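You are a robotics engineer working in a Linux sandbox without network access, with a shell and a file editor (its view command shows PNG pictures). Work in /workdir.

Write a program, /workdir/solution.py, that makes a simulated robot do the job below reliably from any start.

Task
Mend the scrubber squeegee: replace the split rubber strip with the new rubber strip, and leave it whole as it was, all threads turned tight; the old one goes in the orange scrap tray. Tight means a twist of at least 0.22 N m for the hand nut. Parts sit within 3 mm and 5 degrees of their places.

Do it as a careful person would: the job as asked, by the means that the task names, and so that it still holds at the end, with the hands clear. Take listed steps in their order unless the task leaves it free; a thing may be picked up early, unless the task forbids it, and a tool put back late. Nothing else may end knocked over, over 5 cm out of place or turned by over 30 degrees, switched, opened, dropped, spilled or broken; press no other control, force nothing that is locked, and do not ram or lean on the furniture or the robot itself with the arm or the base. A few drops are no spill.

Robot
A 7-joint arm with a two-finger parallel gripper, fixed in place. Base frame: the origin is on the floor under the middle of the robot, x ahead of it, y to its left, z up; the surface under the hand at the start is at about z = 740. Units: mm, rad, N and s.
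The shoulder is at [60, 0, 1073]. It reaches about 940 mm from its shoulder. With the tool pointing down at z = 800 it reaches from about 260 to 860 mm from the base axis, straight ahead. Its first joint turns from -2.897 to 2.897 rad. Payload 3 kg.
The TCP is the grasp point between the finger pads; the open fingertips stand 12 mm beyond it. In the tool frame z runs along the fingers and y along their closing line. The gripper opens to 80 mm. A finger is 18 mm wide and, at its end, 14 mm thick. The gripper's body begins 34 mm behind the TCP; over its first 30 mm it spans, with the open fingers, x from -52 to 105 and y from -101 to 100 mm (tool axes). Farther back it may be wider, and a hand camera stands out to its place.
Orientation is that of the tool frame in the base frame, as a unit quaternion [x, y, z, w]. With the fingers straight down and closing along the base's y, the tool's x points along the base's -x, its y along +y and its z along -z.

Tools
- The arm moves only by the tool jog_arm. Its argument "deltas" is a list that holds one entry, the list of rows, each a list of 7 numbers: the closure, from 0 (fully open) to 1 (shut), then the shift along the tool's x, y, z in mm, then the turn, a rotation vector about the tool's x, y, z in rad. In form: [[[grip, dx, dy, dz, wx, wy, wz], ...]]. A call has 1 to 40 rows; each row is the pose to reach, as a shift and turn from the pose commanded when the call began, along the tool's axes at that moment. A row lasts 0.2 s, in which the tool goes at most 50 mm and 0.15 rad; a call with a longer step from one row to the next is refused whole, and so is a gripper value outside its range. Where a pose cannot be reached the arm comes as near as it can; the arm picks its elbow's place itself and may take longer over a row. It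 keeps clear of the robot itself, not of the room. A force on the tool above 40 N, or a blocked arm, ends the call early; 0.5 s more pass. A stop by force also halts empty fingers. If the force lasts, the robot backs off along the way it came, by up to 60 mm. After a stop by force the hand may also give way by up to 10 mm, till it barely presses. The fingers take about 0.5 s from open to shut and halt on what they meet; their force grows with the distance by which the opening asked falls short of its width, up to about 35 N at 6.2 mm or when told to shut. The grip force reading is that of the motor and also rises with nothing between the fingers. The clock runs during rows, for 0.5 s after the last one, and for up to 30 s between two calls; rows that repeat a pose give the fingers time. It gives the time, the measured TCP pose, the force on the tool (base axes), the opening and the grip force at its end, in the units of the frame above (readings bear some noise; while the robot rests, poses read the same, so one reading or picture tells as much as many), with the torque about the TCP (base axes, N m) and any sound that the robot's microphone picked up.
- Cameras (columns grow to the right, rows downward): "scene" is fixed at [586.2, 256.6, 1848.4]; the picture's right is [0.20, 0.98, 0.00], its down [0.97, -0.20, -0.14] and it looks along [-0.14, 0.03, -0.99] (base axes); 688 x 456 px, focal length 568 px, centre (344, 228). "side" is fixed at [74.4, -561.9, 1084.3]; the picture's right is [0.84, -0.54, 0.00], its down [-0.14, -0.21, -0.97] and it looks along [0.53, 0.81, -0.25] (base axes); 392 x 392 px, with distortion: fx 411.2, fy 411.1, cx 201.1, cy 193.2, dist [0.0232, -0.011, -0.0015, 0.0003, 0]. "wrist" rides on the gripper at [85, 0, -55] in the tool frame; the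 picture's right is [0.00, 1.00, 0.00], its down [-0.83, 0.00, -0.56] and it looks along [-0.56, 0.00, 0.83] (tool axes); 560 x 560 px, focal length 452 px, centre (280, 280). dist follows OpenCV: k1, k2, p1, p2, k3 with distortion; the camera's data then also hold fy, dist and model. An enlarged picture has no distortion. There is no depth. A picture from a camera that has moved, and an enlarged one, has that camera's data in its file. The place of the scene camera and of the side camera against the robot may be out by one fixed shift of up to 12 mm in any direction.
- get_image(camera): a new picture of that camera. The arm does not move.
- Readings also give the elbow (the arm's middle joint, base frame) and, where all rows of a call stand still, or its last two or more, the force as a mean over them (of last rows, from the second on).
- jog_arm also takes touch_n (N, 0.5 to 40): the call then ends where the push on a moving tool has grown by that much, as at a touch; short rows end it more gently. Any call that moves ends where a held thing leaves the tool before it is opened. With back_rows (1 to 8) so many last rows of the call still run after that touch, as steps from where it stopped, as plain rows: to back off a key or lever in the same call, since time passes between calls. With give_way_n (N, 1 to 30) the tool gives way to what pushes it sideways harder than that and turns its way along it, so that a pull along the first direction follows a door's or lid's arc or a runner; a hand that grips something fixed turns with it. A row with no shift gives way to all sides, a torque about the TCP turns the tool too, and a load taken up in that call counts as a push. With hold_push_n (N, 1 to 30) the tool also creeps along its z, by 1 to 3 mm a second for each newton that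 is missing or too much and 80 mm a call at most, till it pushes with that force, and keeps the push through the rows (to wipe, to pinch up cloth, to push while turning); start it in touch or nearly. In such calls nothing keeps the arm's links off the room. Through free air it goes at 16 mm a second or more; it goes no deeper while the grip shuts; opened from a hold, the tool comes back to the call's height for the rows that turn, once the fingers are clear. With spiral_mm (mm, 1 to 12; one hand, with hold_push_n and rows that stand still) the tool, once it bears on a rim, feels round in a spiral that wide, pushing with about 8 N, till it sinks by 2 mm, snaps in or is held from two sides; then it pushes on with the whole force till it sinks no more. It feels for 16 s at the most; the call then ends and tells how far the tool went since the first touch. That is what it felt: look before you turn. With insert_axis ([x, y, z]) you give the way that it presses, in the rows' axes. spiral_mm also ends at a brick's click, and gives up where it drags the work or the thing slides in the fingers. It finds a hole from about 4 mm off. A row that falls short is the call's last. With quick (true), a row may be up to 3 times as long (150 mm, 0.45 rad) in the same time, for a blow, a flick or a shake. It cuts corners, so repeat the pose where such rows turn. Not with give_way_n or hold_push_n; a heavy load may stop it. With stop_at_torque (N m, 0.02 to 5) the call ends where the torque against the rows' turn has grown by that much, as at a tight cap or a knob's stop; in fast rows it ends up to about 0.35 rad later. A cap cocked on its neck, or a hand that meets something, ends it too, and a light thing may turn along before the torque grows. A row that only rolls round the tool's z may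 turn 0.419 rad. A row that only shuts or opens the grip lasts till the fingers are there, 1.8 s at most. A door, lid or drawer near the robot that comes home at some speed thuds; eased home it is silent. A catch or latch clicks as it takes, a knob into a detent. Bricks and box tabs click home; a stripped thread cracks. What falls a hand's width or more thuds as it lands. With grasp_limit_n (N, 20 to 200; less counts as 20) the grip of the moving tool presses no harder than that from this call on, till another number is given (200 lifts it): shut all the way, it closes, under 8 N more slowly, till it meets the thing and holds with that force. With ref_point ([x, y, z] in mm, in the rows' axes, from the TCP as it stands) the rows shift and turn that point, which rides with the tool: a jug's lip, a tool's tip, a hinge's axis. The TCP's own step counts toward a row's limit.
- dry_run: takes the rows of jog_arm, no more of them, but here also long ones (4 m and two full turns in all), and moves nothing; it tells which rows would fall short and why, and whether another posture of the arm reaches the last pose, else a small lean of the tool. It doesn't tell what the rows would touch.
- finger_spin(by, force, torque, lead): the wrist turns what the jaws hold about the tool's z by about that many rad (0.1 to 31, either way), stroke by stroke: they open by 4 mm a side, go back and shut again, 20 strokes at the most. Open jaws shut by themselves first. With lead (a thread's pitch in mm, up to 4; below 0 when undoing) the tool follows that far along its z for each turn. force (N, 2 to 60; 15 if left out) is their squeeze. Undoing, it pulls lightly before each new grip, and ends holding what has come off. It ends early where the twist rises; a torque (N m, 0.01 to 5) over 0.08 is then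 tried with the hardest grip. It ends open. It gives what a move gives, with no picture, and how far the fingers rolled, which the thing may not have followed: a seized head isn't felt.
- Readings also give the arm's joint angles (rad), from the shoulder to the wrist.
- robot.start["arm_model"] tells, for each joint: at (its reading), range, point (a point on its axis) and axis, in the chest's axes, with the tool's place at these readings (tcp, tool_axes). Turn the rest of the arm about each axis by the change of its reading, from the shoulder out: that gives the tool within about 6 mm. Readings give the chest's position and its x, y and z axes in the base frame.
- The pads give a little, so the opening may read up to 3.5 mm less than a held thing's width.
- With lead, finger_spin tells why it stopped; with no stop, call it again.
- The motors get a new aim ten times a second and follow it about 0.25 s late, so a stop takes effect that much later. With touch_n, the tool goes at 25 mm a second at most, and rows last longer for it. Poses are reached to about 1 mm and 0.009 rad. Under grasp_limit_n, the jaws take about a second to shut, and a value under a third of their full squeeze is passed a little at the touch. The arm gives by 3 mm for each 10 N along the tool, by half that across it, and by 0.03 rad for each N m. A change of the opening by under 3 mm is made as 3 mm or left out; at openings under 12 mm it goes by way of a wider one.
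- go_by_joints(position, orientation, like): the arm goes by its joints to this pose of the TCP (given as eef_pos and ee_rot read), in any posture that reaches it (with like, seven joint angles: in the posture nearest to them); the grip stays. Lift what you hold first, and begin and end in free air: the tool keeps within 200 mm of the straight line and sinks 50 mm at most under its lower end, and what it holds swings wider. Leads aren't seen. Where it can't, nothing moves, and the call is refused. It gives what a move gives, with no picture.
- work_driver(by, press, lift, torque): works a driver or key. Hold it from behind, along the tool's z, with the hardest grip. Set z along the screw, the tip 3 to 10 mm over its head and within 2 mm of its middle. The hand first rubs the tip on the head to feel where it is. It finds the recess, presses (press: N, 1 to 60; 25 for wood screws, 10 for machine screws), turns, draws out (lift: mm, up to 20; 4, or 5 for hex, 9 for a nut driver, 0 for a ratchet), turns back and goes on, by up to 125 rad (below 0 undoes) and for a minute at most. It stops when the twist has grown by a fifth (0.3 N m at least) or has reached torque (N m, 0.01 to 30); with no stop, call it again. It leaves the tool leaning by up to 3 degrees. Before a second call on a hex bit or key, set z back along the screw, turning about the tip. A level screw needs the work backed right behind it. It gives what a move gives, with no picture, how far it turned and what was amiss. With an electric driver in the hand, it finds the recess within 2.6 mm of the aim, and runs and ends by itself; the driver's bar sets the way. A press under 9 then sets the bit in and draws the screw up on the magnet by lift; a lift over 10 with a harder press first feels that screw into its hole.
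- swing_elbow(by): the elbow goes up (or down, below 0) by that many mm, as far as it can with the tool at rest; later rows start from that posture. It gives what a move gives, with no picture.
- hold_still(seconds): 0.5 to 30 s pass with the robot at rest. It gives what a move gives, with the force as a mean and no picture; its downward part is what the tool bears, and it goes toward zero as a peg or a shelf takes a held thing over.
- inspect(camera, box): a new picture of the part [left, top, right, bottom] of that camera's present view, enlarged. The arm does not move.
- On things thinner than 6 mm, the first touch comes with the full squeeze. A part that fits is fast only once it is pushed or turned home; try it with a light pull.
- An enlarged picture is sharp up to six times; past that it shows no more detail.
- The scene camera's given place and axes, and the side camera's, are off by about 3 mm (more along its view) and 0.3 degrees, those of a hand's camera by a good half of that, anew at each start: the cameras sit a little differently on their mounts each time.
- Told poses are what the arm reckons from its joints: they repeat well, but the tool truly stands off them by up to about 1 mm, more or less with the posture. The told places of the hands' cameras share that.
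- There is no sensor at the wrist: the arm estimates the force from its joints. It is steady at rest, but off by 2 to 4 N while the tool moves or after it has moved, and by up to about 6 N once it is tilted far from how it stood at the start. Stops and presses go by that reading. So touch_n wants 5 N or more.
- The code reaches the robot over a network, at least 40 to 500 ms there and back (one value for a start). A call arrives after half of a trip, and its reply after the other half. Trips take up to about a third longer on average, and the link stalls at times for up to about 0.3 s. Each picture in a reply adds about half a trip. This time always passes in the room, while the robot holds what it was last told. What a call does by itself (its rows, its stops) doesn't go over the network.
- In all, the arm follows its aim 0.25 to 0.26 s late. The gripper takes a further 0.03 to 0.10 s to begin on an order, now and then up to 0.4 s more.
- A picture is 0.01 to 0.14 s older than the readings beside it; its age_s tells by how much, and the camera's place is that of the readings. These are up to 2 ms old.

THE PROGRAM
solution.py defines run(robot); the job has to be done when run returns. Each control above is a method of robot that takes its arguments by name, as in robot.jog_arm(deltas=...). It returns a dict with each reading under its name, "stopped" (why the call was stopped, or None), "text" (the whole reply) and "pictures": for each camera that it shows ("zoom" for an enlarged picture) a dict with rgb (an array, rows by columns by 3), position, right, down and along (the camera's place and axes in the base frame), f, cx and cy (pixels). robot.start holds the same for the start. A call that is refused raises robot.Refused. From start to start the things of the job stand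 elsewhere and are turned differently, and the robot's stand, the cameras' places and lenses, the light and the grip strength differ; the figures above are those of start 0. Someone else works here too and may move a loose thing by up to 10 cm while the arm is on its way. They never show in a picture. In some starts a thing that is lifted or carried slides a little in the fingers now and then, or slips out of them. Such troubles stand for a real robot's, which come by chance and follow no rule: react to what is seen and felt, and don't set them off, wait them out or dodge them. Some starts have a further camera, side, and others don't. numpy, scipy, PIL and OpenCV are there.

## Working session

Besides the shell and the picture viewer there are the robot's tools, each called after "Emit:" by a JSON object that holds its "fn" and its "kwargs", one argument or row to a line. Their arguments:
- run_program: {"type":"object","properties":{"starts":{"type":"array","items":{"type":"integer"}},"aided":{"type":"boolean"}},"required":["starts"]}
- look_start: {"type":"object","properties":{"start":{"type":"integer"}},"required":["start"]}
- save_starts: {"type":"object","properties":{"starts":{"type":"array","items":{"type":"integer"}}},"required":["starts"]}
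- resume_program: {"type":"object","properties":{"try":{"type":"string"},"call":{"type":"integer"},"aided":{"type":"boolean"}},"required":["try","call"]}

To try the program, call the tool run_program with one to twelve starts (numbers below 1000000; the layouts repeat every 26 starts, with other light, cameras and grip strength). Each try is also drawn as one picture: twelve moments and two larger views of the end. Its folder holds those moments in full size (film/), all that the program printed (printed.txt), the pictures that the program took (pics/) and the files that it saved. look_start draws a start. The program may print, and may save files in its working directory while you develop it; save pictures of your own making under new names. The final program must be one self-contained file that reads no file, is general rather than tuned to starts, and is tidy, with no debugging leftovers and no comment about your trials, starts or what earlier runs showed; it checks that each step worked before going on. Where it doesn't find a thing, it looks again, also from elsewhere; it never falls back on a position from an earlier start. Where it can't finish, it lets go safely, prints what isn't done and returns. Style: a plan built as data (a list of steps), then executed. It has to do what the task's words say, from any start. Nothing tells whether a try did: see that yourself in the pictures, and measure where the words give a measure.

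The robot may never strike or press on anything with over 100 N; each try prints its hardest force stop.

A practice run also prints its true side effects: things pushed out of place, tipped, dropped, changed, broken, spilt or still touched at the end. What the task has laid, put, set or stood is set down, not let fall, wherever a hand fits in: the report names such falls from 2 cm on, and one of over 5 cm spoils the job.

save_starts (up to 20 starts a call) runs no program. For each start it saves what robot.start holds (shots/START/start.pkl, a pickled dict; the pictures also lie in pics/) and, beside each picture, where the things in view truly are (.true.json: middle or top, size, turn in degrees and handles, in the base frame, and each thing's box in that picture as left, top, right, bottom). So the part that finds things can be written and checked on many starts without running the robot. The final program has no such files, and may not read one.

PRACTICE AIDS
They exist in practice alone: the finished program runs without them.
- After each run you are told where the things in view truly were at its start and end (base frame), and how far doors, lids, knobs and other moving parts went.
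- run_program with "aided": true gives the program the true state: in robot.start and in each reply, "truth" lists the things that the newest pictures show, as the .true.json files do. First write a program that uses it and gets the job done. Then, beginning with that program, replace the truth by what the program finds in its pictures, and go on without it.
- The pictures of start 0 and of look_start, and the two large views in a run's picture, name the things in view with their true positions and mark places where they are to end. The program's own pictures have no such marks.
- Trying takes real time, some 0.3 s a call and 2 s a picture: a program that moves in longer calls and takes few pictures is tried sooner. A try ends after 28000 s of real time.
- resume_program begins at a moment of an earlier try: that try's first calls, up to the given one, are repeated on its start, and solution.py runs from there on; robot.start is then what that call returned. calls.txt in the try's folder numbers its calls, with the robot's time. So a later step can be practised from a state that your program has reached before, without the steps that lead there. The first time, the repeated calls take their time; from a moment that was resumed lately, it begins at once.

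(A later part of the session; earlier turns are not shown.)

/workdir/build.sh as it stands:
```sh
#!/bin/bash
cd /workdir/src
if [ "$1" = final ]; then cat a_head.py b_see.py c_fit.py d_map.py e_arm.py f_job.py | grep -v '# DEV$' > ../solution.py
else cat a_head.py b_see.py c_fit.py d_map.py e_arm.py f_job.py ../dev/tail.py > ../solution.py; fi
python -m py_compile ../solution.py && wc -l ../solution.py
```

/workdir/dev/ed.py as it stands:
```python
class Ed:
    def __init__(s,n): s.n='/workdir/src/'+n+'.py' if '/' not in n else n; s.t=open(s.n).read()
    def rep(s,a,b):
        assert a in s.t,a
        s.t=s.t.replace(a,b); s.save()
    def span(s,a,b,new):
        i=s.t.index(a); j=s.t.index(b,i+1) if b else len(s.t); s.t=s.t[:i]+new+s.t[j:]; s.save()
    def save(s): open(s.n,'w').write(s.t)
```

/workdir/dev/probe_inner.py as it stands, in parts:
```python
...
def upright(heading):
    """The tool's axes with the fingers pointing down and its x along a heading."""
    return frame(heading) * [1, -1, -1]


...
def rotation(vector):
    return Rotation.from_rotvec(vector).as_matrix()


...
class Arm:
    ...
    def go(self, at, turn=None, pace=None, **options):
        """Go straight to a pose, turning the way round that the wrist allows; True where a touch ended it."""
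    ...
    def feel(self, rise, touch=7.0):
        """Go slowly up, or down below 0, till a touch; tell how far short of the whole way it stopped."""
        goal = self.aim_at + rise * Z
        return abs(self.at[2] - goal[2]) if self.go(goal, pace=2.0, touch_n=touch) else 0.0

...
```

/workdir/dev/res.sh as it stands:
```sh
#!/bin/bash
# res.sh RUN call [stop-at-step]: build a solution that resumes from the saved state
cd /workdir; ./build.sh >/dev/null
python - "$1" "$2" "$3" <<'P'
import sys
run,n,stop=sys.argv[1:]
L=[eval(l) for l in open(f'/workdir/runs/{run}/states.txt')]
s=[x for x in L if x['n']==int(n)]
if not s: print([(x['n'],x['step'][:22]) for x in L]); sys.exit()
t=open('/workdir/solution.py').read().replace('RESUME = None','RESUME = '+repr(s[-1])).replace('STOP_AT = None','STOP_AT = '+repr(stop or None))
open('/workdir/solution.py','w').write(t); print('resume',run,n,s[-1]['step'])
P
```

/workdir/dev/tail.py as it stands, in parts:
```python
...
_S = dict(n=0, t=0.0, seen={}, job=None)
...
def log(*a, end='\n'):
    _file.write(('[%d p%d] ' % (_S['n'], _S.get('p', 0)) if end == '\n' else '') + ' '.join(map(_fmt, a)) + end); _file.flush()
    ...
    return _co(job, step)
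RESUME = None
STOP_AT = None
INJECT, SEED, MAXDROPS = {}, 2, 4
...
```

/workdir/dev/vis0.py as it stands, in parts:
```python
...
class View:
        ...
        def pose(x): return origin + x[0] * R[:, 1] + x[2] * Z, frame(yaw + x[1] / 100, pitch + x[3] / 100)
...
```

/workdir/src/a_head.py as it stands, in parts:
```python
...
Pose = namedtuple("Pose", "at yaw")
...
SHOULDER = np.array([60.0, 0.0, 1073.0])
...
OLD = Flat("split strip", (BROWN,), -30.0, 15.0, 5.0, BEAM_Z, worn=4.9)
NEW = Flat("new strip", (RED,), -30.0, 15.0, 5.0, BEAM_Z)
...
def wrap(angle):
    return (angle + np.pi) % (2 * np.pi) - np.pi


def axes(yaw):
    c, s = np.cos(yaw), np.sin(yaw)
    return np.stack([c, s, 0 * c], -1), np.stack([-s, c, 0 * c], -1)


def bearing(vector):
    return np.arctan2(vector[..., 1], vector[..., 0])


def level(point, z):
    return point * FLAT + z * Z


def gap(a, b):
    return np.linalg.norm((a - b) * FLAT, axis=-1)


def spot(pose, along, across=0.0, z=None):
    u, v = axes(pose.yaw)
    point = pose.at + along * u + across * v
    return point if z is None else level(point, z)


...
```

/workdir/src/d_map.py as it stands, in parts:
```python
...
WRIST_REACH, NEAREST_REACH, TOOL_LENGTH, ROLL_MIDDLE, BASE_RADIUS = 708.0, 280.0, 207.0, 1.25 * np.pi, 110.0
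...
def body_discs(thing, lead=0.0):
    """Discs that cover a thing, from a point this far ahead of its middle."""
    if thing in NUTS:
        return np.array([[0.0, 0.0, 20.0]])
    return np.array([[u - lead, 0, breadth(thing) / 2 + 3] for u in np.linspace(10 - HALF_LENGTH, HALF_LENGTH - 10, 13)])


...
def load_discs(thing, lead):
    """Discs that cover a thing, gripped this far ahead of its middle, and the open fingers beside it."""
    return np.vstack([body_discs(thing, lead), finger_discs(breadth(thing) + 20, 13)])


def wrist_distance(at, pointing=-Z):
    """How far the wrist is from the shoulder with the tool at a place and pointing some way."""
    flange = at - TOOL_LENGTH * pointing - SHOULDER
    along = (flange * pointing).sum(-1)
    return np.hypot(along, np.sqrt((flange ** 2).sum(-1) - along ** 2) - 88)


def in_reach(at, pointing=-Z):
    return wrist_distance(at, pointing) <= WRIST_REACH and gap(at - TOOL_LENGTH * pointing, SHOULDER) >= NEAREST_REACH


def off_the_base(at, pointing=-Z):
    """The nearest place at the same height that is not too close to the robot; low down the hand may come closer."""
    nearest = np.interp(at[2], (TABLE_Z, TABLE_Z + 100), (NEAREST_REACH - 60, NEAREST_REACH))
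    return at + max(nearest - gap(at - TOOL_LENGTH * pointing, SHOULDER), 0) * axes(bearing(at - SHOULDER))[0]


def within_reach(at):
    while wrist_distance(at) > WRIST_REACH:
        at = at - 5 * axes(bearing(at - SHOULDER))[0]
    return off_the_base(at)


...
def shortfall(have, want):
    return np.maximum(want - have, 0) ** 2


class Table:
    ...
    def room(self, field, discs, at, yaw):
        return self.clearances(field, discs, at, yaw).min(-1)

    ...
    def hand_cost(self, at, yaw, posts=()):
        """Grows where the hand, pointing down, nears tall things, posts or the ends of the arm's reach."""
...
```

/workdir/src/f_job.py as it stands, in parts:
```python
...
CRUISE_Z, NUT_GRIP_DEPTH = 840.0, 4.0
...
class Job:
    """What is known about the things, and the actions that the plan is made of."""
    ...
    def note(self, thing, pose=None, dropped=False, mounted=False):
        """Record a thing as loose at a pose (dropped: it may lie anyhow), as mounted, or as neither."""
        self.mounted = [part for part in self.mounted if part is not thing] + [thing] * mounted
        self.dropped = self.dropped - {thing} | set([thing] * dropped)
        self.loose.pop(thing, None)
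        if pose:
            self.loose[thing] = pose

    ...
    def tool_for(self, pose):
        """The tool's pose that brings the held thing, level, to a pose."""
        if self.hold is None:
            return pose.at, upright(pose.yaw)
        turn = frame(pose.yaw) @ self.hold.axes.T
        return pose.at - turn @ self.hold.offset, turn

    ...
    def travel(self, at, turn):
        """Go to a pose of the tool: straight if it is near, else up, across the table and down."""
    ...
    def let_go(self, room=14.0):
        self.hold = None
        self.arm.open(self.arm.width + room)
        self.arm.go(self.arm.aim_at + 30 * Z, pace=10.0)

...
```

Emit:
{"fn": "resume_program", "kwargs": {
  "try": "056_start125",
  "call": 241,
  "aided": true
}}

```text
start 125: the program ran to its end; ended at 673 s after 113 calls; force stops 0; side effects: none; picture: runs/058_start125/film.png
truly, at the start (base frame, mm): scrubber squeegee middle [516.0, 241.0, 771.0], turned -98.0 degrees; new rubber strip middle [547.0, 550.0, 756.0], turned 172.0 degrees; clamp bar middle [502.0, 243.0, 786.0], turned -98.0 degrees; hand nut middle [516.0, 342.0, 799.0], turned -98.0 degrees; hand nut middle [488.0, 144.0, 799.0], turned -98.0 degrees; split rubber strip middle [495.0, 244.0, 778.0], turned -98.0 degrees; orange scrap tray top [570.0, -147.0, 744.0], turned -82.0 degrees; squeegee leaflet middle [752.0, 178.0, 873.0], turned -96.0 degrees
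truly, at the end (base frame, mm): scrubber squeegee middle [515.0, 245.0, 771.0], turned -98.0 degrees; new rubber strip middle [495.0, 249.0, 778.0], turned -99.0 degrees; clamp bar middle [302.0, 199.0, 745.0], turned -99.0 degrees; hand nut middle [341.0, 477.0, 748.0], turned 105.0 degrees; hand nut middle [363.0, 45.0, 748.0], turned -75.0 degrees; split rubber strip middle [571.0, -146.0, 746.0], turned -173.0 degrees; orange scrap tray top [571.0, -147.0, 744.0], turned -82.0 degrees
lay the clamp bar on the studs: a pose is out of reach
lay the clamp bar on the studs: a pose is out of reach
lay the clamp bar on the studs: a pose is out of reach
lay the clamp bar on the studs: a pose is out of reach
lay the clamp bar on the studs: a pose is out of reach
lay the clamp bar on the studs: a pose is out of reach
lay the clamp bar on the studs: a pose is out of reach
lay the clamp bar on the studs: a pose is out of reach
lay the clamp bar on the studs: a pose is out of reach
lay the clamp bar on the studs: a pose is out of reach
Not done: lay the clamp bar on the studs; screw the first hand nut on tight; screw the second hand nut on tight; stand clear
```

```bash
cd /workdir; cut -c1-200 runs/058_start125/log.txt | grep -v 'survey [nsf]' | tail -n +8 | head -50
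```

```text
[242 p0]   mount [-0.04 0.56 2.07 0.57 0.25 -3.17]
[243 p0]     T hand nut [363. 45. 748. -75. 0.]
[246 p1]   unseen clamp bar [373.63 291.57 750. ] -104.13 -0.27
[246 p1]   survey clamp bar [303.75 200.06 750. ] -98.51 0.98
[248 p1]     elbow [ -90. -207.29 236.2 ] [ 1.21 -0.85 -1.12 3.01 -1.03 0.91 -0.36]
[249 p2]   near clamp bar [303.9 201.05 750. ] -98.51 1.00
[250 p2] KEY out of reach, approached as far as the arm can row 1
[250 p2]     elbow raised -207.29 [ 1.09 -0.71 -0.97 3.03 -0.88 0.78 -0.46] [-0.05 -0.43 -0.5 ] clock: 486.7 eef_pos: [319.6, 103.8, 899.5] ee_rot: [-0.653, 0.757, 0.0, 0.0] contact_force: [-1.3, -0.1
[252 p2] KEY out of reach, approached as far as the arm can row 1
[252 p2]     elbow raised -92.84 [ 1.36 -0.25 -0.99 3.03 -0.71 0.33 -0.36] [-0.06 -0.34 -0.6 ] clock: 489.2 eef_pos: [298.1, 161.1, 839.4] ee_rot: [-0.653, 0.758, -0.001, -0.001] contact_force: [-0.8,
[253 p2] KEY out of reach, approached as far as the arm can row 1 (row 1: joint 4 at its end (1 is at the shoulder); short by 8.0 mm and 0.0 rad)
[253 p2] TROUBLE <run_path>.Trouble: a pose is out of reach < carry_out lay_on pick_flat find_free find_flat travel go jog match 0
[257 p3]   survey clamp bar [303.75 200.06 750. ] -98.51 0.98
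[260 p4]   near clamp bar [301.77 200.33 750. ] -97.82 1.00
[261 p4] KEY out of reach, approached as far as the arm can row 1
[261 p4]     elbow raised -206.72 [ 1.11 -0.73 -1. 3.03 -0.9 0.8 -0.44] [-0.15 -0.03 0.05] clock: 506.4 eef_pos: [319.5, 104.4, 899.9] ee_rot: [-0.652, 0.758, -0.002, -0.001] contact_force: [0.1, 0.5,
[263 p4] KEY out of reach, approached as far as the arm can row 1
[263 p4]     elbow raised -97.88 [ 1.38 -0.27 -1.03 3.03 -0.76 0.34 -0.33] [-0.07 -0.1 -0.23] clock: 508.9 eef_pos: [296.3, 160.5, 839.6] ee_rot: [-0.655, 0.755, -0.001, 0.0] contact_force: [-1.4, 0.2
[264 p4] KEY out of reach, approached as far as the arm can row 1 (row 1: joint 4 at its end (1 is at the shoulder); short by 9.0 mm and 0.0 rad)
[264 p4] TROUBLE <run_path>.Trouble: a pose is out of reach < carry_out lay_on pick_flat find_free find_flat travel go jog match 0
[268 p5]   survey clamp bar [303.75 200.03 750. ] -98.51 0.98
[271 p6]   near clamp bar [303.75 200.03 750. ] -98.86 1.00
[272 p6] KEY out of reach, approached as far as the arm can row 1
[272 p6]     elbow raised -207.84 [ 1.08 -0.7 -0.95 3.03 -0.86 0.78 -0.47] [ 0.52 -0.18 0.25] clock: 526.2 eef_pos: [320.5, 104.1, 900.3] ee_rot: [-0.653, 0.758, 0.0, -0.001] contact_force: [-0.5, 0.2
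[274 p6] KEY out of reach, approached as far as the arm can row 1
[274 p6]     elbow raised -94.46 [ 1.35 -0.26 -0.99 3.03 -0.72 0.33 -0.35] [ 0.33 -0.38 -0.05] clock: 528.7 eef_pos: [298.1, 160.1, 840.0] ee_rot: [-0.652, 0.758, -0.001, 0.001] contact_force: [-1.6, 
[275 p6] KEY out of reach, approached as far as the arm can row 1 (row 1: joint 4 at its end (1 is at the shoulder); short by 9.0 mm and 0.0 rad)
[275 p6] TROUBLE <run_path>.Trouble: a pose is out of reach < carry_out lay_on pick_flat find_free find_flat travel go jog match 0
[279 p7]   survey clamp bar [303.75 200.03 750. ] -98.51 0.98
[282 p8]   near clamp bar [301.76 200.31 750. ] -97.82 1.00
[283 p8] KEY out of reach, approached as far as the arm can row 1
[283 p8]     elbow raised -159.24 [ 1.07 -0.7 -0.95 3.03 -0.85 0.78 -0.48] [0.12 0.07 0.55] clock: 545.3 eef_pos: [320.0, 104.4, 900.7] ee_rot: [-0.653, 0.757, -0.001, -0.001] contact_force: [-1.8, -0
[285 p8] KEY out of reach, approached as far as the arm can row 1
[285 p8]     elbow raised -97.79 [ 1.37 -0.27 -1.01 3.03 -0.74 0.35 -0.34] [-0.56 0.02 0.3 ] clock: 547.8 eef_pos: [295.7, 160.6, 840.4] ee_rot: [-0.655, 0.755, 0.0, -0.002] contact_force: [-1.7, 0.7,
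[286 p8] KEY out of reach, approached as far as the arm can row 1 (row 1: joint 4 at its end (1 is at the shoulder); short by 11.0 mm and 0.0 rad)
[286 p8] TROUBLE <run_path>.Trouble: a pose is out of reach < carry_out lay_on pick_flat find_free find_flat travel go jog match 0
[290 p9]   survey clamp bar [303.74 200.01 750. ] -98.51 0.98
[293 p10]   near clamp bar [303.74 200.01 750. ] -98.86 1.00
[294 p10] KEY out of reach, approached as far as the arm can row 1
[294 p10]     elbow raised -207.38 [ 1.08 -0.71 -0.96 3.03 -0.86 0.78 -0.47] [ 0.14 -0.37 0.05] clock: 564.7 eef_pos: [319.9, 103.9, 900.1] ee_rot: [-0.652, 0.759, 0.001, 0.0] contact_force: [-0.5, 0.
[296 p10] KEY out of reach, approached as far as the arm can row 1
[296 p10]     elbow raised -95.26 [ 1.35 -0.26 -0.99 3.03 -0.72 0.33 -0.35] [ 0.06 -0.49 -0.2 ] clock: 567.3 eef_pos: [297.8, 159.9, 839.8] ee_rot: [-0.651, 0.759, 0.0, -0.002] contact_force: [-1.6, 0
[297 p10] KEY out of reach, approached as far as the arm can row 1 (row 1: joint 4 at its end (1 is at the shoulder); short by 9.0 mm and 0.0 rad)
[297 p10] TROUBLE <run_path>.Trouble: a pose is out of reach < carry_out lay_on pick_flat find_free find_flat travel go jog match 0
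[301 p11]   survey clamp bar [303.74 200.01 750. ] -98.51 0.98
[304 p12]   near clamp bar [302.75 200.16 750. ] -98.51 1.00
[305 p12] KEY out of reach, approached as far as the arm can row 1
[305 p12]     elbow raised -207.34 [ 1.09 -0.71 -0.96 3.03 -0.87 0.78 -0.46] [0.42 0.56 0. ] clock: 584.5 eef_pos: [320.2, 104.9, 900.1] ee_rot: [-0.652, 0.758, -0.001, 0.001] contact_force: [-1.2, -0
[307 p12] KEY out of reach, approached as far as the arm can row 1
[307 p12]     elbow raised -94.37 [ 1.37 -0.26 -1.01 3.03 -0.75 0.33 -0.33] [ 0.2 0.1 -0.22] clock: 587.1 eef_pos: [297.1, 160.8, 839.7] ee_rot: [-0.652, 0.758, -0.001, 0.001] contact_force: [-0.1, 0.
```

```bash
cd /workdir/src; ls ../dev; PYTHONPATH=../dev python - <<'P'
from ed import Ed
e=Ed('d_map')
e.rep('708.0, 280.0, 207.0','708.0, 305.0, 207.0')
e.span('def off_the_base(','def roll_middle','''def within_reach(pivot, at, turn):
    """A pose of the tool, drawn in where it is too far off, and leant outward about a point where it is too near."""
    outward, tangent = axes(bearing(at - SHOULDER))
    while wrist_distance(at) > WRIST_REACH:
        at = at - 5 * outward
    for lean in (rotation(angle * tangent) for angle in np.arange(0, 0.55, 0.03)):
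        if in_reach(pivot + lean @ (at - pivot), lean @ turn[:, 2]):
            break
    return pivot + lean @ (at - pivot), lean @ turn


''')
e.rep('''shortfall(WRIST_REACH - wrist_distance(at), 5) + shortfall(gap(at, SHOULDER), 300)''','''shortfall(WRIST_REACH - wrist_distance(at), 5) + shortfall(gap(at, SHOULDER), NEAREST_REACH)''')
e.rep('''            hand = np.maximum(*(self.hand_cost(at, yaws, posts) + 0.5 * shortfall(WRIST_REACH - wrist_distance(at), 45)
                                for at in (places, places + regrip * axes(yaws)[0])))
''','''            hand = np.maximum(*(self.hand_cost(at, yaws, posts) + reach_cost(at) for at in (places, places + regrip * axes(yaws)[0])))
''')
e.rep('''class Table:''','''def reach_cost(at):
    """Grows towards both ends of the hand's reach."""
    inside = gap(at, SHOULDER) - NEAREST_REACH
    return 0.5 * shortfall(WRIST_REACH - wrist_distance(at), 45) + 5 * shortfall(inside, 25) + 0.03 * shortfall(inside, 90)


class Table:''')
e=Ed('e_arm')
e.rep('''def rotation(vector):
    return Rotation.from_rotvec(vector).as_matrix()


def rotation_vector(turn):
    return Rotation.from_matrix(turn).as_rotvec()


''','')
e=Ed('a_head')
e.rep('''def middle(flat):''','''def rotation(vector):
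    return Rotation.from_rotvec(vector).as_matrix()


def rotation_vector(turn):
    return Rotation.from_matrix(turn).as_rotvec()


def middle(flat):''')
e=Ed('b_see')
e.rep('told @ Rotation.from_rotvec(correction[3:]).as_matrix()','told @ rotation(correction[3:])')
e=Ed('f_job')
e.rep('arm.go(off_the_base(level(start.at, heights[0]), arm.aim_axes[:, 2]))','arm.go(level(start.at, heights[0]))')
e.rep('arm.go(off_the_base(level(via.at, heights.mean())), frame','arm.go(level(via.at, heights.mean()), frame')
e.rep('arm.go(off_the_base(level(at, heights[1]), turn[:, 2]), turn)','arm.go(level(at, heights[1]), turn)')
e.rep('off_the_base(spot(self.squeegee, u - behind, across, CRUISE_Z - 10))','spot(self.squeegee, u - behind, across, CRUISE_Z - 10)')
e.rep('''            swung = self.hold and abs(wrap(end.yaw - start.yaw)) > 2
            if swung or gap(start.at, at) > 220 or gap((start.at + at) / 2, SHOULDER) < NEAREST_REACH:
''','''            if gap(start.at, at) > 220 or self.hold and abs(wrap(end.yaw - start.yaw)) > 2:
''')
e.rep('self.travel(within_reach(point - back * axes(heading)[0] + above * Z), upright(heading))','self.travel(*within_reach(point, point - back * axes(heading)[0] + above * Z, upright(heading)))')
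e.rep('''range(0, 21, 5), range(-10, 11, 5)):''','''range(-20, 21, 5), range(-10, 11, 5)):''')
e.rep('''1.1 + 0.15 * pitch + 0.8''','''1.1 + 0.15 * abs(pitch) + 0.8''')
e.rep('''[roll, -pitch, 0]''','''[roll, pitch, 0]''')
e.rep('''6 * pitch + 12 * abs(roll)''','''6 * abs(pitch) + 12 * abs(roll)''')
e.rep('''np.radians(pitch + 2 * abs(roll))''','''np.radians(abs(pitch) + 2 * abs(roll))''')
e.span('''    """Tool poses for gripping a nut, each''','def lies_in','''    """Tool poses in reach for gripping a nut, each with a cost: best at the given heading, the more so if it slants that way."""
    for turn, pitch in product(np.radians(np.arange(-180, 180, 15)), np.radians(np.arange(-20, 31, 10))):
        place, tool = top - NUT_GRIP_DEPTH * Z, upright(heading + turn) @ rotation([0, pitch, 0])
        if in_reach(place, tool[:, 2]):
            yield place, tool, 30 * abs(turn) + 200 * slant * np.sin(turn) ** 2 + 3000 * abs(pitch)


''')
P
cd ..; dev/res.sh 056_start125 241 "screw the first"
```

```text
base0.py
base1.py
ed.py
exp1.py
exp10.py
exp11.py
exp2.py
exp3.py
exp4.py
exp5.py
exp6.py
exp7.py
exp7lib.py
exp8.py
exp9.py
exp_drag.py
from.sh
lg.sh
lib.py
log.txt
mont.py
probe_inner.py
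res.sh
sm.sh
src_027
src_034
src_037
src_055
studs.pkl
sum.sh
t1.py
t10.py
t11.py
t12.py
t13.py
t14.py
t15.py
t16.py
t17.py
t18.py
t2.py
t20.py
t21.py
t22.py
t23.py
t24.py
t25.py
t26.py
t27.py
t28.py
t29.py
t3.py
t4.py
t40.py
t41.py
t42.py
t43.py
t44.py
t5.py
t6.py
t7.py
t8.py
t9.py
tail.py
v.py
vis0.py
resume 056_start125 241 lay the clamp bar on the studs
```

Emit:
{"fn": "resume_program", "kwargs": {
  "try": "056_start125",
  "call": 241,
  "aided": true
}}

```text
start 125: the program ran to its end; ended at 565 s after 60 calls; force stops 0; side effects: none; picture: runs/059_start125/film.png
truly, at the start (base frame, mm): scrubber squeegee middle [516.0, 241.0, 771.0], turned -98.0 degrees; new rubber strip middle [547.0, 550.0, 756.0], turned 172.0 degrees; clamp bar middle [502.0, 243.0, 786.0], turned -98.0 degrees; hand nut middle [516.0, 342.0, 799.0], turned -98.0 degrees; hand nut middle [488.0, 144.0, 799.0], turned -98.0 degrees; split rubber strip middle [495.0, 244.0, 778.0], turned -98.0 degrees; orange scrap tray top [570.0, -147.0, 744.0], turned -82.0 degrees; squeegee leaflet middle [752.0, 178.0, 873.0], turned -96.0 degrees
truly, at the end (base frame, mm): scrubber squeegee middle [515.0, 245.0, 771.0], turned -98.0 degrees; new rubber strip middle [495.0, 249.0, 778.0], turned -99.0 degrees; clamp bar middle [503.0, 247.0, 786.0], turned -98.0 degrees; hand nut middle [341.0, 477.0, 748.0], turned 105.0 degrees; hand nut middle [363.0, 45.0, 748.0], turned -75.0 degrees; split rubber strip middle [571.0, -146.0, 746.0], turned -173.0 degrees; orange scrap tray top [571.0, -147.0, 744.0], turned -82.0 degrees; squeegee leaflet middle [752.0, 178.0, 873.0], turned -96.0 degrees
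Not done: screw the first hand nut on tight; screw the second hand nut on tight; stand clear
```

```bash
cd /workdir; cut -c1-200 runs/059_start125/log.txt | grep -v 'survey [nsf]' | tail -n +8 | head -50
```

```text
[242 p0]   mount [-0.04 0.56 2.07 0.57 0.25 -3.17]
[243 p0]     T hand nut [363. 45. 748. -75. 0.]
[246 p1]   unseen clamp bar [373.63 291.57 750. ] -104.13 -0.27
[246 p1]   survey clamp bar [303.75 200.06 750. ] -98.51 0.98
[249 p2]   near clamp bar [301.77 200.33 750. ] -97.82 1.00
[252 p3]   flat [301.81 199.9 750.04] [-98.6 0.2] [49 49 49 49]
[252 p3]   drag costs [-110. 2632. 1132. 512. 146. 150. 156. 170. 158. 223. 381.]
[252 p3]   grip cost 140.00
[257 p3]     T in hand clamp bar [ 0.9 -0.22 8. 0. ]
[261 p4]     elbow [158.16 -57.07 280. ] [ 0.14 0.3 0.46 2.64 -0.52 0.26 -0.33]
[264 p5]   set down short 1.23
[265 p5]     T clamp bar [372. 268. 745. -99. 0.]
[270 p6]   survey clamp bar [372.66 268.62 750. ] -98.17 0.98
[273 p7]   near clamp bar [371.52 267.75 750. ] -98.51 1.00
[276 p8]   flat [371.45 268.86 750.37] [-98.39 -0.01] [50 50 51 51]
[276 p8]   drag costs [-250. 16. 10. 6. 6. 10. 17. 30. 18. 18. 30.]
[276 p8]   grip cost 0.00
[281 p8]     T in hand clamp bar [-39.77 -0.14 8.48 0. ]
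[282 p9]   held clamp bar [-39.52 0.01 2.95] [-0.12 -0.16 0.2 ]
[287 p11]   studs [[516.04 346.73 802. ] [487.16 148.83 802. ]] 199.99
[289 p12]   held clamp bar [-39.56 -0.04 2.72] [-0.14 -0.26 0.22]
[289 p12]   miss 0.90 [[ 0.6 0.67 21.83] [ 0.07 0.76 20.39]] -0.15
[291 p13]   held clamp bar [-39.6 -0.05 2.63] [-0.37 -0.4 0.2 ]
[291 p13]   miss 0.53 [[ 0.45 0.28 0.57] [-0.01 0.35 0.43]] -0.13
[293 p14]   threading 0.00 0.29
[295 p14]   laid short 0.74
[296 p14]     T clamp bar [503. 247. 786. -98. 0.]
[299 p15]   laid [ 0.38 -0.06 0.21] [ 0.13 -0.05]
[299 p15] STEP screw the first hand nut on tight
[301 p15] END
```

```bash
cd /workdir; python - <<'P'
import sys; sys.path.insert(0,'dev')
from ed import Ed
e=Ed('/workdir/dev/tail.py')
e.rep('RESUME = None\n','''_sd = Job.set_down
def _set_down(self, pose, room=14.0):
    thing, rng = self.hold.thing, _S['rng']
    if not MOVE or thing in (OLD, NEW) or thing.name in _S.setdefault('moved', []) or rng.random() > MOVE: return _sd(self, pose, room)
    _S['moved'].append(thing.name); best = None
    for a in rng.uniform(0, 2 * np.pi, 40):
        p = Pose(pose.at + rng.uniform(60, 125) * axes(a)[0], pose.yaw + rng.uniform(-0.3, 0.3))
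        if self.table.room(self.table.clear, body_discs(thing), p.at, p.yaw) < 0 or self.table.room(self.table.clear, load_discs(thing, self.lead), self.tool_for(p)[0], p.yaw) < -5: continue
        r = gap(p.at, SHOULDER); score = max(330 - r, r - 730, rng.uniform(-30, 0))
        if best is None or score > best[0]: best = (score, p)
    if best is None: return _sd(self, pose, room)
    at, turn = self.tool_for(best[1]); t = axes(bearing(at - SHOULDER))[1]
    for a in sorted(np.arange(-0.4, 0.41, 0.02), key=abs):
        if in_reach(at, rotation(a * t) @ turn[:, 2]): break
    log('  MOVED', thing.name, best[1].at - pose.at, gap(best[1].at, SHOULDER), np.degrees(a))
    self.travel(at + 40 * Z, rotation(a * t) @ turn); self.arm.feel(-45, touch=6)
    self.note(thing, pose); self.homes[thing] = pose; self.let_go(room)
Job.set_down = _set_down
MOVE = 0.8
RESUME = None
''')
P
./build.sh
```

```text
1765 ../solution.py
```

Emit:
{"fn": "run_program", "kwargs": {
  "starts": [8,21,1,11,22,3,7,20],
  "aided": true
}}

```text
start 8: the program ran to its end; ended at 803 s after 492 calls; force stops 1, the hardest at 40 N; side effects: none; picture: runs/060_start8/film.png
truly, at the start (base frame, mm): scrubber squeegee middle [366.0, -167.0, 771.0], turned -138.0 degrees; new rubber strip middle [685.0, 70.0, 756.0], turned 136.0 degrees; clamp bar middle [356.0, -157.0, 786.0], turned -138.0 degrees; hand nut middle [430.0, -90.0, 799.0], turned -138.0 degrees; hand nut middle [282.0, -225.0, 799.0], turned -138.0 degrees; split rubber strip middle [351.0, -152.0, 778.0], turned -138.0 degrees; orange scrap tray top [234.0, -413.0, 744.0], turned -128.0 degrees; squeegee leaflet middle [672.0, -350.0, 873.0], turned -154.0 degrees; scrap tray middle [234.0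, -413.0, 755.0], turned -128.0 degrees
truly, at the end (base frame, mm): scrubber squeegee middle [366.0, -174.0, 771.0], turned -139.0 degrees; new rubber strip middle [354.0, -158.0, 778.0], turned -139.0 degrees; clamp bar middle [358.0, -164.0, 786.0], turned -139.0 degrees; hand nut middle [432.0, -98.0, 799.0], turned -130.0 degrees; hand nut middle [282.0, -230.0, 799.0], turned 109.0 degrees; split rubber strip middle [237.0, -412.0, 746.0], turned 144.0 degrees; orange scrap tray top [234.0, -413.0, 744.0], turned -128.0 degrees; scrap tray middle [234.0, -413.0, 755.0], turned -128.0 degrees
The squeegee is mended.

start 21: the program ran to its end; ended at 874 s after 546 calls; force stops 0; side effects: none; picture: runs/060_start21/film.png
truly, at the start (base frame, mm): scrubber squeegee middle [516.0, 242.0, 771.0], turned -98.0 degrees; new rubber strip middle [546.0, 550.0, 756.0], turned 172.0 degrees; clamp bar middle [502.0, 244.0, 786.0], turned -98.0 degrees; hand nut middle [516.0, 343.0, 799.0], turned -98.0 degrees; hand nut middle [488.0, 145.0, 799.0], turned -98.0 degrees; split rubber strip middle [495.0, 245.0, 778.0], turned -98.0 degrees; orange scrap tray top [571.0, -147.0, 744.0], turned -82.0 degrees; strip rest middle [546.0, 550.0, 747.0], turned 172.0 degrees
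truly, at the end (base frame, mm): scrubber squeegee middle [513.0, 235.0, 771.0], turned -98.0 degrees; new rubber strip middle [492.0, 239.0, 778.0], turned -98.0 degrees; clamp bar middle [499.0, 237.0, 786.0], turned -98.0 degrees; hand nut middle [513.0, 336.0, 799.0], turned -109.0 degrees; hand nut middle [484.0, 139.0, 799.0], turned -123.0 degrees; split rubber strip middle [572.0, -149.0, 746.0], turned -173.0 degrees; orange scrap tray top [571.0, -147.0, 744.0], turned -82.0 degrees; scrap tray middle [571.0, -147.0, 755.0], turned -82.0 degrees
The squeegee is mended.

start 1: the program ran to its end; ended at 884 s after 550 calls; force stops 1, the hardest at 40 N; side effects: none; picture: runs/060_start1/film.png
truly, at the start (base frame, mm): scrubber squeegee middle [461.0, -295.0, 771.0], turned -132.0 degrees; new rubber strip middle [658.0, -55.0, 756.0], turned 138.0 degrees; clamp bar middle [451.0, -286.0, 786.0], turned -132.0 degrees; hand nut middle [518.0, -211.0, 799.0], turned -132.0 degrees; hand nut middle [384.0, -360.0, 799.0], turned -132.0 degrees; split rubber strip middle [445.0, -281.0, 778.0], turned -132.0 degrees; orange scrap tray top [237.0, -491.0, 744.0], turned -136.0 degrees; scrap tray middle [237.0, -491.0, 755.0], turned -136.0 degrees
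truly, at the end (base frame, mm): scrubber squeegee middle [458.0, -291.0, 771.0], turned -133.0 degrees; new rubber strip middle [442.0, -277.0, 778.0], turned -132.0 degrees; clamp bar middle [448.0, -282.0, 786.0], turned -133.0 degrees; hand nut middle [516.0, -208.0, 799.0], turned 9.0 degrees; hand nut middle [380.0, -355.0, 799.0], turned -155.0 degrees; split rubber strip middle [238.0, -488.0, 746.0], turned 135.0 degrees; orange scrap tray top [237.0, -491.0, 744.0], turned -136.0 degrees; scrap tray middle [237.0, -491.0, 755.0], turned -136.0 degrees
The squeegee is mended.

start 11: the program ran to its end; ended at 890 s after 548 calls; force stops 0; side effects: none; picture: runs/060_start11/film.png
truly, at the start (base frame, mm): scrubber squeegee middle [461.0, 211.0, 771.0], turned -107.0 degrees; new rubber strip middle [537.0, 512.0, 756.0], turned 163.0 degrees; clamp bar middle [448.0, 215.0, 786.0], turned -107.0 degrees; hand nut middle [477.0, 311.0, 799.0], turned -107.0 degrees; hand nut middle [419.0, 119.0, 799.0], turned -107.0 degrees; split rubber strip middle [441.0, 217.0, 778.0], turned -107.0 degrees; orange scrap tray top [487.0, -124.0, 744.0], turned -79.0 degrees; strip rest middle [537.0, 512.0, 747.0], turned 163.0 degrees
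truly, at the end (base frame, mm): scrubber squeegee middle [462.0, 214.0, 771.0], turned -107.0 degrees; new rubber strip middle [440.0, 221.0, 778.0], turned -106.0 degrees; clamp bar middle [448.0, 218.0, 786.0], turned -106.0 degrees; hand nut middle [477.0, 314.0, 799.0], turned 116.0 degrees; hand nut middle [420.0, 122.0, 799.0], turned 7.0 degrees; split rubber strip middle [488.0, -125.0, 746.0], turned -170.0 degrees; orange scrap tray top [487.0, -124.0, 744.0], turned -79.0 degrees
The squeegee is mended.

start 22: the program ran to its end; ended at 890 s after 568 calls; force stops 0; side effects: none; picture: runs/060_start22/film.png
truly, at the start (base frame, mm): scrubber squeegee middle [751.0, -217.0, 771.0], turned -128.0 degrees; new rubber strip middle [929.0, 37.0, 756.0], turned 142.0 degrees; clamp bar middle [740.0, -209.0, 786.0], turned -128.0 degrees; hand nut middle [801.0, -129.0, 799.0], turned -128.0 degrees; hand nut middle [679.0, -288.0, 799.0], turned -128.0 degrees; split rubber strip middle [734.0, -204.0, 778.0], turned -128.0 degrees; orange scrap tray top [445.0, -352.0, 744.0], turned -149.0 degrees
truly, at the end (base frame, mm): scrubber squeegee middle [753.0, -212.0, 771.0], turned -130.0 degrees; new rubber strip middle [738.0, -198.0, 778.0], turned -129.0 degrees; clamp bar middle [744.0, -203.0, 786.0], turned -130.0 degrees; hand nut middle [806.0, -126.0, 799.0], turned -156.0 degrees; hand nut middle [679.0, -280.0, 799.0], turned 47.0 degrees; split rubber strip middle [447.0, -351.0, 746.0], turned 121.0 degrees; orange scrap tray top [445.0, -352.0, 744.0], turned -149.0 degrees
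The squeegee is mended.

start 3: the program ran to its end; ended at 899 s after 589 calls; force stops 0; side effects: none; picture: runs/060_start3/film.png
truly, at the start (base frame, mm): scrubber squeegee middle [219.0, 702.0, 771.0], turned -34.0 degrees; new rubber strip middle [3.0, 806.0, 756.0], turned -123.0 degrees; clamp bar middle [212.0, 690.0, 786.0], turned -34.0 degrees; hand nut middle [128.0, 746.0, 799.0], turned -34.0 degrees; hand nut middle [295.0, 635.0, 799.0], turned -34.0 degrees; split rubber strip middle [207.0, 684.0, 778.0], turned -34.0 degrees; orange scrap tray top [456.0, 509.0, 744.0], turned -38.0 degrees; scrap tray middle [456.0, 509.0, 755.0], turned -38.0 degrees
truly, at the end (base frame, mm): scrubber squeegee middle [215.0, 702.0, 771.0], turned -37.0 degrees; new rubber strip middle [203.0, 685.0, 778.0], turned -37.0 degrees; clamp bar middle [207.0, 692.0, 786.0], turned -37.0 degrees; hand nut middle [127.0, 751.0, 799.0], turned 164.0 degrees; hand nut middle [287.0, 631.0, 799.0], turned -38.0 degrees; split rubber strip middle [456.0, 509.0, 746.0], turned -129.0 degrees; orange scrap tray top [456.0, 509.0, 744.0], turned -38.0 degrees
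take off the first hand nut: the part slipped out of the fingers
put the split strip in the scrap tray: the part slipped out of the fingers
The squeegee is mended.

start 7: the program ran to its end; ended at 934 s after 543 calls; force stops 0; side effects: none; picture: runs/060_start7/film.png
truly, at the start (base frame, mm): scrubber squeegee middle [277.0, 671.0, 771.0], turned -33.0 degrees; new rubber strip middle [9.0, 828.0, 756.0], turned -123.0 degrees; clamp bar middle [269.0, 659.0, 786.0], turned -33.0 degrees; hand nut middle [186.0, 714.0, 799.0], turned -33.0 degrees; hand nut middle [353.0, 605.0, 799.0], turned -33.0 degrees; split rubber strip middle [265.0, 653.0, 778.0], turned -33.0 degrees; orange scrap tray top [519.0, 409.0, 744.0], turned -47.0 degrees
truly, at the end (base frame, mm): scrubber squeegee middle [274.0, 674.0, 771.0], turned -35.0 degrees; new rubber strip middle [262.0, 657.0, 778.0], turned -34.0 degrees; clamp bar middle [266.0, 662.0, 786.0], turned -34.0 degrees; hand nut middle [183.0, 719.0, 799.0], turned -105.0 degrees; hand nut middle [348.0, 605.0, 799.0], turned -37.0 degrees; split rubber strip middle [520.0, 409.0, 746.0], turned -138.0 degrees; orange scrap tray top [519.0, 409.0, 744.0], turned -47.0 degrees
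The squeegee is mended.

start 20: the program ran to its end; ended at 980 s after 581 calls; force stops 0; side effects: none; picture: runs/060_start20/film.png
truly, at the start (base frame, mm): scrubber squeegee middle [520.0, -144.0, 771.0], turned -143.0 degrees; new rubber strip middle [837.0, 68.0, 756.0], turned 127.0 degrees; clamp bar middle [512.0, -133.0, 786.0], turned -143.0 degrees; hand nut middle [592.0, -73.0, 799.0], turned -143.0 degrees; hand nut middle [432.0, -193.0, 799.0], turned -143.0 degrees; split rubber strip middle [507.0, -127.0, 778.0], turned -143.0 degrees; orange scrap tray top [421.0, -498.0, 744.0], turned -126.0 degrees
truly, at the end (base frame, mm): scrubber squeegee middle [518.0, -145.0, 771.0], turned -143.0 degrees; new rubber strip middle [506.0, -128.0, 778.0], turned -143.0 degrees; clamp bar middle [510.0, -135.0, 786.0], turned -143.0 degrees; hand nut middle [590.0, -74.0, 799.0], turned 105.0 degrees; hand nut middle [430.0, -194.0, 799.0], turned -169.0 degrees; split rubber strip middle [421.0, -499.0, 746.0], turned 143.0 degrees; orange scrap tray top [421.0, -498.0, 744.0], turned -126.0 degrees; scrap tray middle [421.0, -498.0, 755.0], turned -126.0 degrees
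screw the second hand nut on tight: the part slipped out of the fingers
The squeegee is mended.
```

```bash
cd /workdir; grep -n '^MOVE\|^INJECT' dev/tail.py; for d in runs/060_start*; do echo "== $d"; grep 'MOVED\| park \|STOP\|TROUBLE\|KEY' $d/log.txt | cut -c1-170; done
```

```text
101:MOVE = 0.8
104:INJECT, SEED, MAXDROPS = {}, 2, 4
== runs/060_start1
[77 p18]   park [ 453.08 -480.27 755. ] -201.78 [144. 132. 15.] 206.41
[77 p18]   MOVED first hand nut [64.81 80.58 0. ] 607.73 0.00
[134 p25]   park [ 657.36 -196.11 755. ] -221.78 [-204. 96. 15.] 205.69
[134 p25]   MOVED second hand nut [-71.18 -82.2 0. ] 597.58 0.00
[155 p29]   park [ 343.63 -221.55 755. ] -132.10 [ 24.13 -120.43 15. ] 202.43
[155 p29]   MOVED clamp bar [48.58 79.08 0. ] 376.34 0.00
[231 p50] STOP stopped in row 8: the force on the tool passed its limit at 40 N (the readings are from after the stop); the commanded pose is now the measured one [ 415.4
== runs/060_start11
[75 p18]   park [528.42 28.11 755. ] -177.03 [156. 132. 15.] 164.04
[75 p18]   MOVED first hand nut [-111.44 -46.21 0. ] 357.12 0.00
[133 p25]   park [342.19 486.67 755. ] -186.68 [-228. -180. 15.] 242.89
[133 p25]   MOVED second hand nut [ -18.61 -117.92 0. ] 453.40 0.00
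[154 p29]   park [348.24 259.72 755. ] -106.51 [ -12.49 -108.5 15. ] 253.21
== runs/060_start20
[71 p18]   park [ 522.24 -306.99 755. ] -232.90 [ 96. 144. 15.] 144.37
[128 p26]   park [ 676.32 -190.97 755. ] -232.55 [-96. 144. 15.] 145.49
[128 p26]   MOVED second hand nut [101.7 16.88 0. ] 739.51 0.00
[149 p30]   park [743.41 -2.29 755. ] -222.55 [-264.52 36.26 15. ] 426.22
[149 p30]   MOVED clamp bar [ 72.3 -42.03 0. ] 788.27 0.00
[428 p81] STOP stopped in row 9: the held thing left the tool; the commanded pose is now the measured one [ 691.2 -118.8 839.9] [ 0.5 0.3 -0.1]
[428 p81] KEY heard thud
[428 p81] TROUBLE <run_path>.Trouble: the part slipped out of the fingers < carry_out screw_on_nut set_on_stud look_from travel go jog match [1.13 9.49]
== runs/060_start21
[75 p18]   park [514.9 -1.74 755. ] -218.09 [240. 48. 15.] 183.62
[75 p18]   MOVED first hand nut [-121.67 16.36 0. ] 333.45 0.00
[135 p24] KEY out of reach, approached as far as the arm can row 1
[137 p25]   park [354.2 480.68 755. ] -188.09 [-216. -180. 15.] 214.16
[137 p25]   MOVED second hand nut [ 75.81 -34.14 0. ] 580.34 0.00
[159 p29]   park [344.69 249.77 755. ] -98.03 [ 12.58 -156.78 15. ] 169.31
== runs/060_start22
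[77 p18]   park [ 511.98 -169.68 755. ] -217.43 [ 108. -204. 15.] 204.67
[77 p18]   MOVED first hand nut [-19.58 114.97 0. ] 436.42 0.00
[136 p25]   park [644.33 -15.53 755. ] -217.08 [ -96. -192. 15.] 193.88
[136 p25]   MOVED second hand nut [ 25.88 104.31 0. ] 617.13 0.00
[158 p29]   park [ 605.72 -147.15 755. ] -127.79 [ 36.02 -143.96 15. ] 144.93
[158 p29]   MOVED clamp bar [76.68 6.37 0. ] 656.16 0.00
[213 p40]   park [ 546.65 -163.46 755. ] 232.66 [ 84. -180. 15.] 496.65
== runs/060_start3
[72 p17] KEY out of reach, approached as far as the arm can row 1
[74 p18]   park [185.59 461.91 755. ] -124.03 [ 108. -204. 15.] 203.44
[74 p18]   MOVED first hand nut [-116.76 39.33 0. ] 501.78 0.00
[76 p18] STOP stopped in row 10: the held thing left the tool; the commanded pose is now the measured one [ 80.8 508.5 839.8] [-0.8 0.7 0.7]
[76 p18] TROUBLE <run_path>.Trouble: the part slipped out of the fingers < carry_out take_off_nut park _set_down travel go jog match [ 1.52 13.38]
[142 p30]   park [ 33.2 579.31 755. ] -124.03 [ -84. -192. 15.] 255.87
[142 p30]   MOVED second hand nut [101.39 28.37 0. ] 612.99 0.00
[164 p34]   park [188.51 532.34 755. ] -23.72 [ 69.96 -143.49 15. ] 375.44
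[190 p39] STOP stopped in row 5: the held thing left the tool; the commanded pose is now the measured one [291.9 553.8 839.2] [-0.4 -1.3 1.6]
[190 p39] TROUBLE <run_path>.Trouble: the part slipped out of the fingers < carry_out scrap_old_strip carry_to_tray travel go jog match [ 0.67 14.55]
== runs/060_start7
[74 p17] KEY out of reach, approached as far as the arm can row 1
[76 p18]   park [285.86 420.53 755. ] -123.00 [ 144. -192. 15.] 197.85
[76 p18]   MOVED first hand nut [ -3.57 -97.79 0. ] 394.44 0.00
[130 p24] KEY out of reach, approached as far as the arm can row 1
[132 p25]   park [ 48.36 716.02 755. ] -172.31 [-216. -72. 15.] 231.18
[132 p25]   MOVED second hand nut [ 76.5 -81.36 0. ] 637.86 0.00
[154 p29]   park [214.66 511.16 755. ] -32.88 [ 36.07 -155.42 15. ] 156.44
[154 p29]   MOVED clamp bar [ 31.09 -78.16 0. ] 479.35 0.00
[422 p79] KEY out of reach, approached as far as the arm can row 1
[434 p84] STOP stopped in row 3: it sank and bears again, or is held from two sides; the commanded pose is now the measured one [185.1 716.9 809.6] [0.3 0.7 1.5]
== runs/060_start8
[73 p18]   park [ 375.01 -320.28 755. ] -207.51 [ 96. 132. 15.] 153.01
[73 p18]   MOVED first hand nut [41.4 72.17 0. ] 436.39 0.00
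[76 p18] STOP stopped in row 23: the force on the tool passed its limit at 40 N (the readings are from after the stop); the commanded pose is now the measured one [ 416. 
[128 p25]   park [ 534.62 -189.94 755. ] -226.82 [-108. 144. 15.] 143.56
[128 p25]   MOVED second hand nut [69.88 14.76 0. ] 572.13 0.00
[149 p29]   park [584.24 -15.28 755. ] -227.69 [-264.76 46.64 15. ] 410.14
[213 p43] KEY out of reach, approached as far as the arm can row 1
[216 p44] KEY out of reach, approached as far as the arm can row 1
```

```bash
cd /workdir; sed -i 's/rng.uniform(0, 2 \* np.pi, 40)/rng.uniform(0, 2 * np.pi, 300)/; s/rng.uniform(60, 125)/rng.uniform(60, 230)/; s/score = max(330 - r, r - 730, rng.uniform(-30, 0))/score = -min(abs(r - 250), abs(r - 835))/; s/^MOVE = 0.8/MOVE = 1.0/' dev/tail.py; ./build.sh
```

```text
1765 ../solution.py
```

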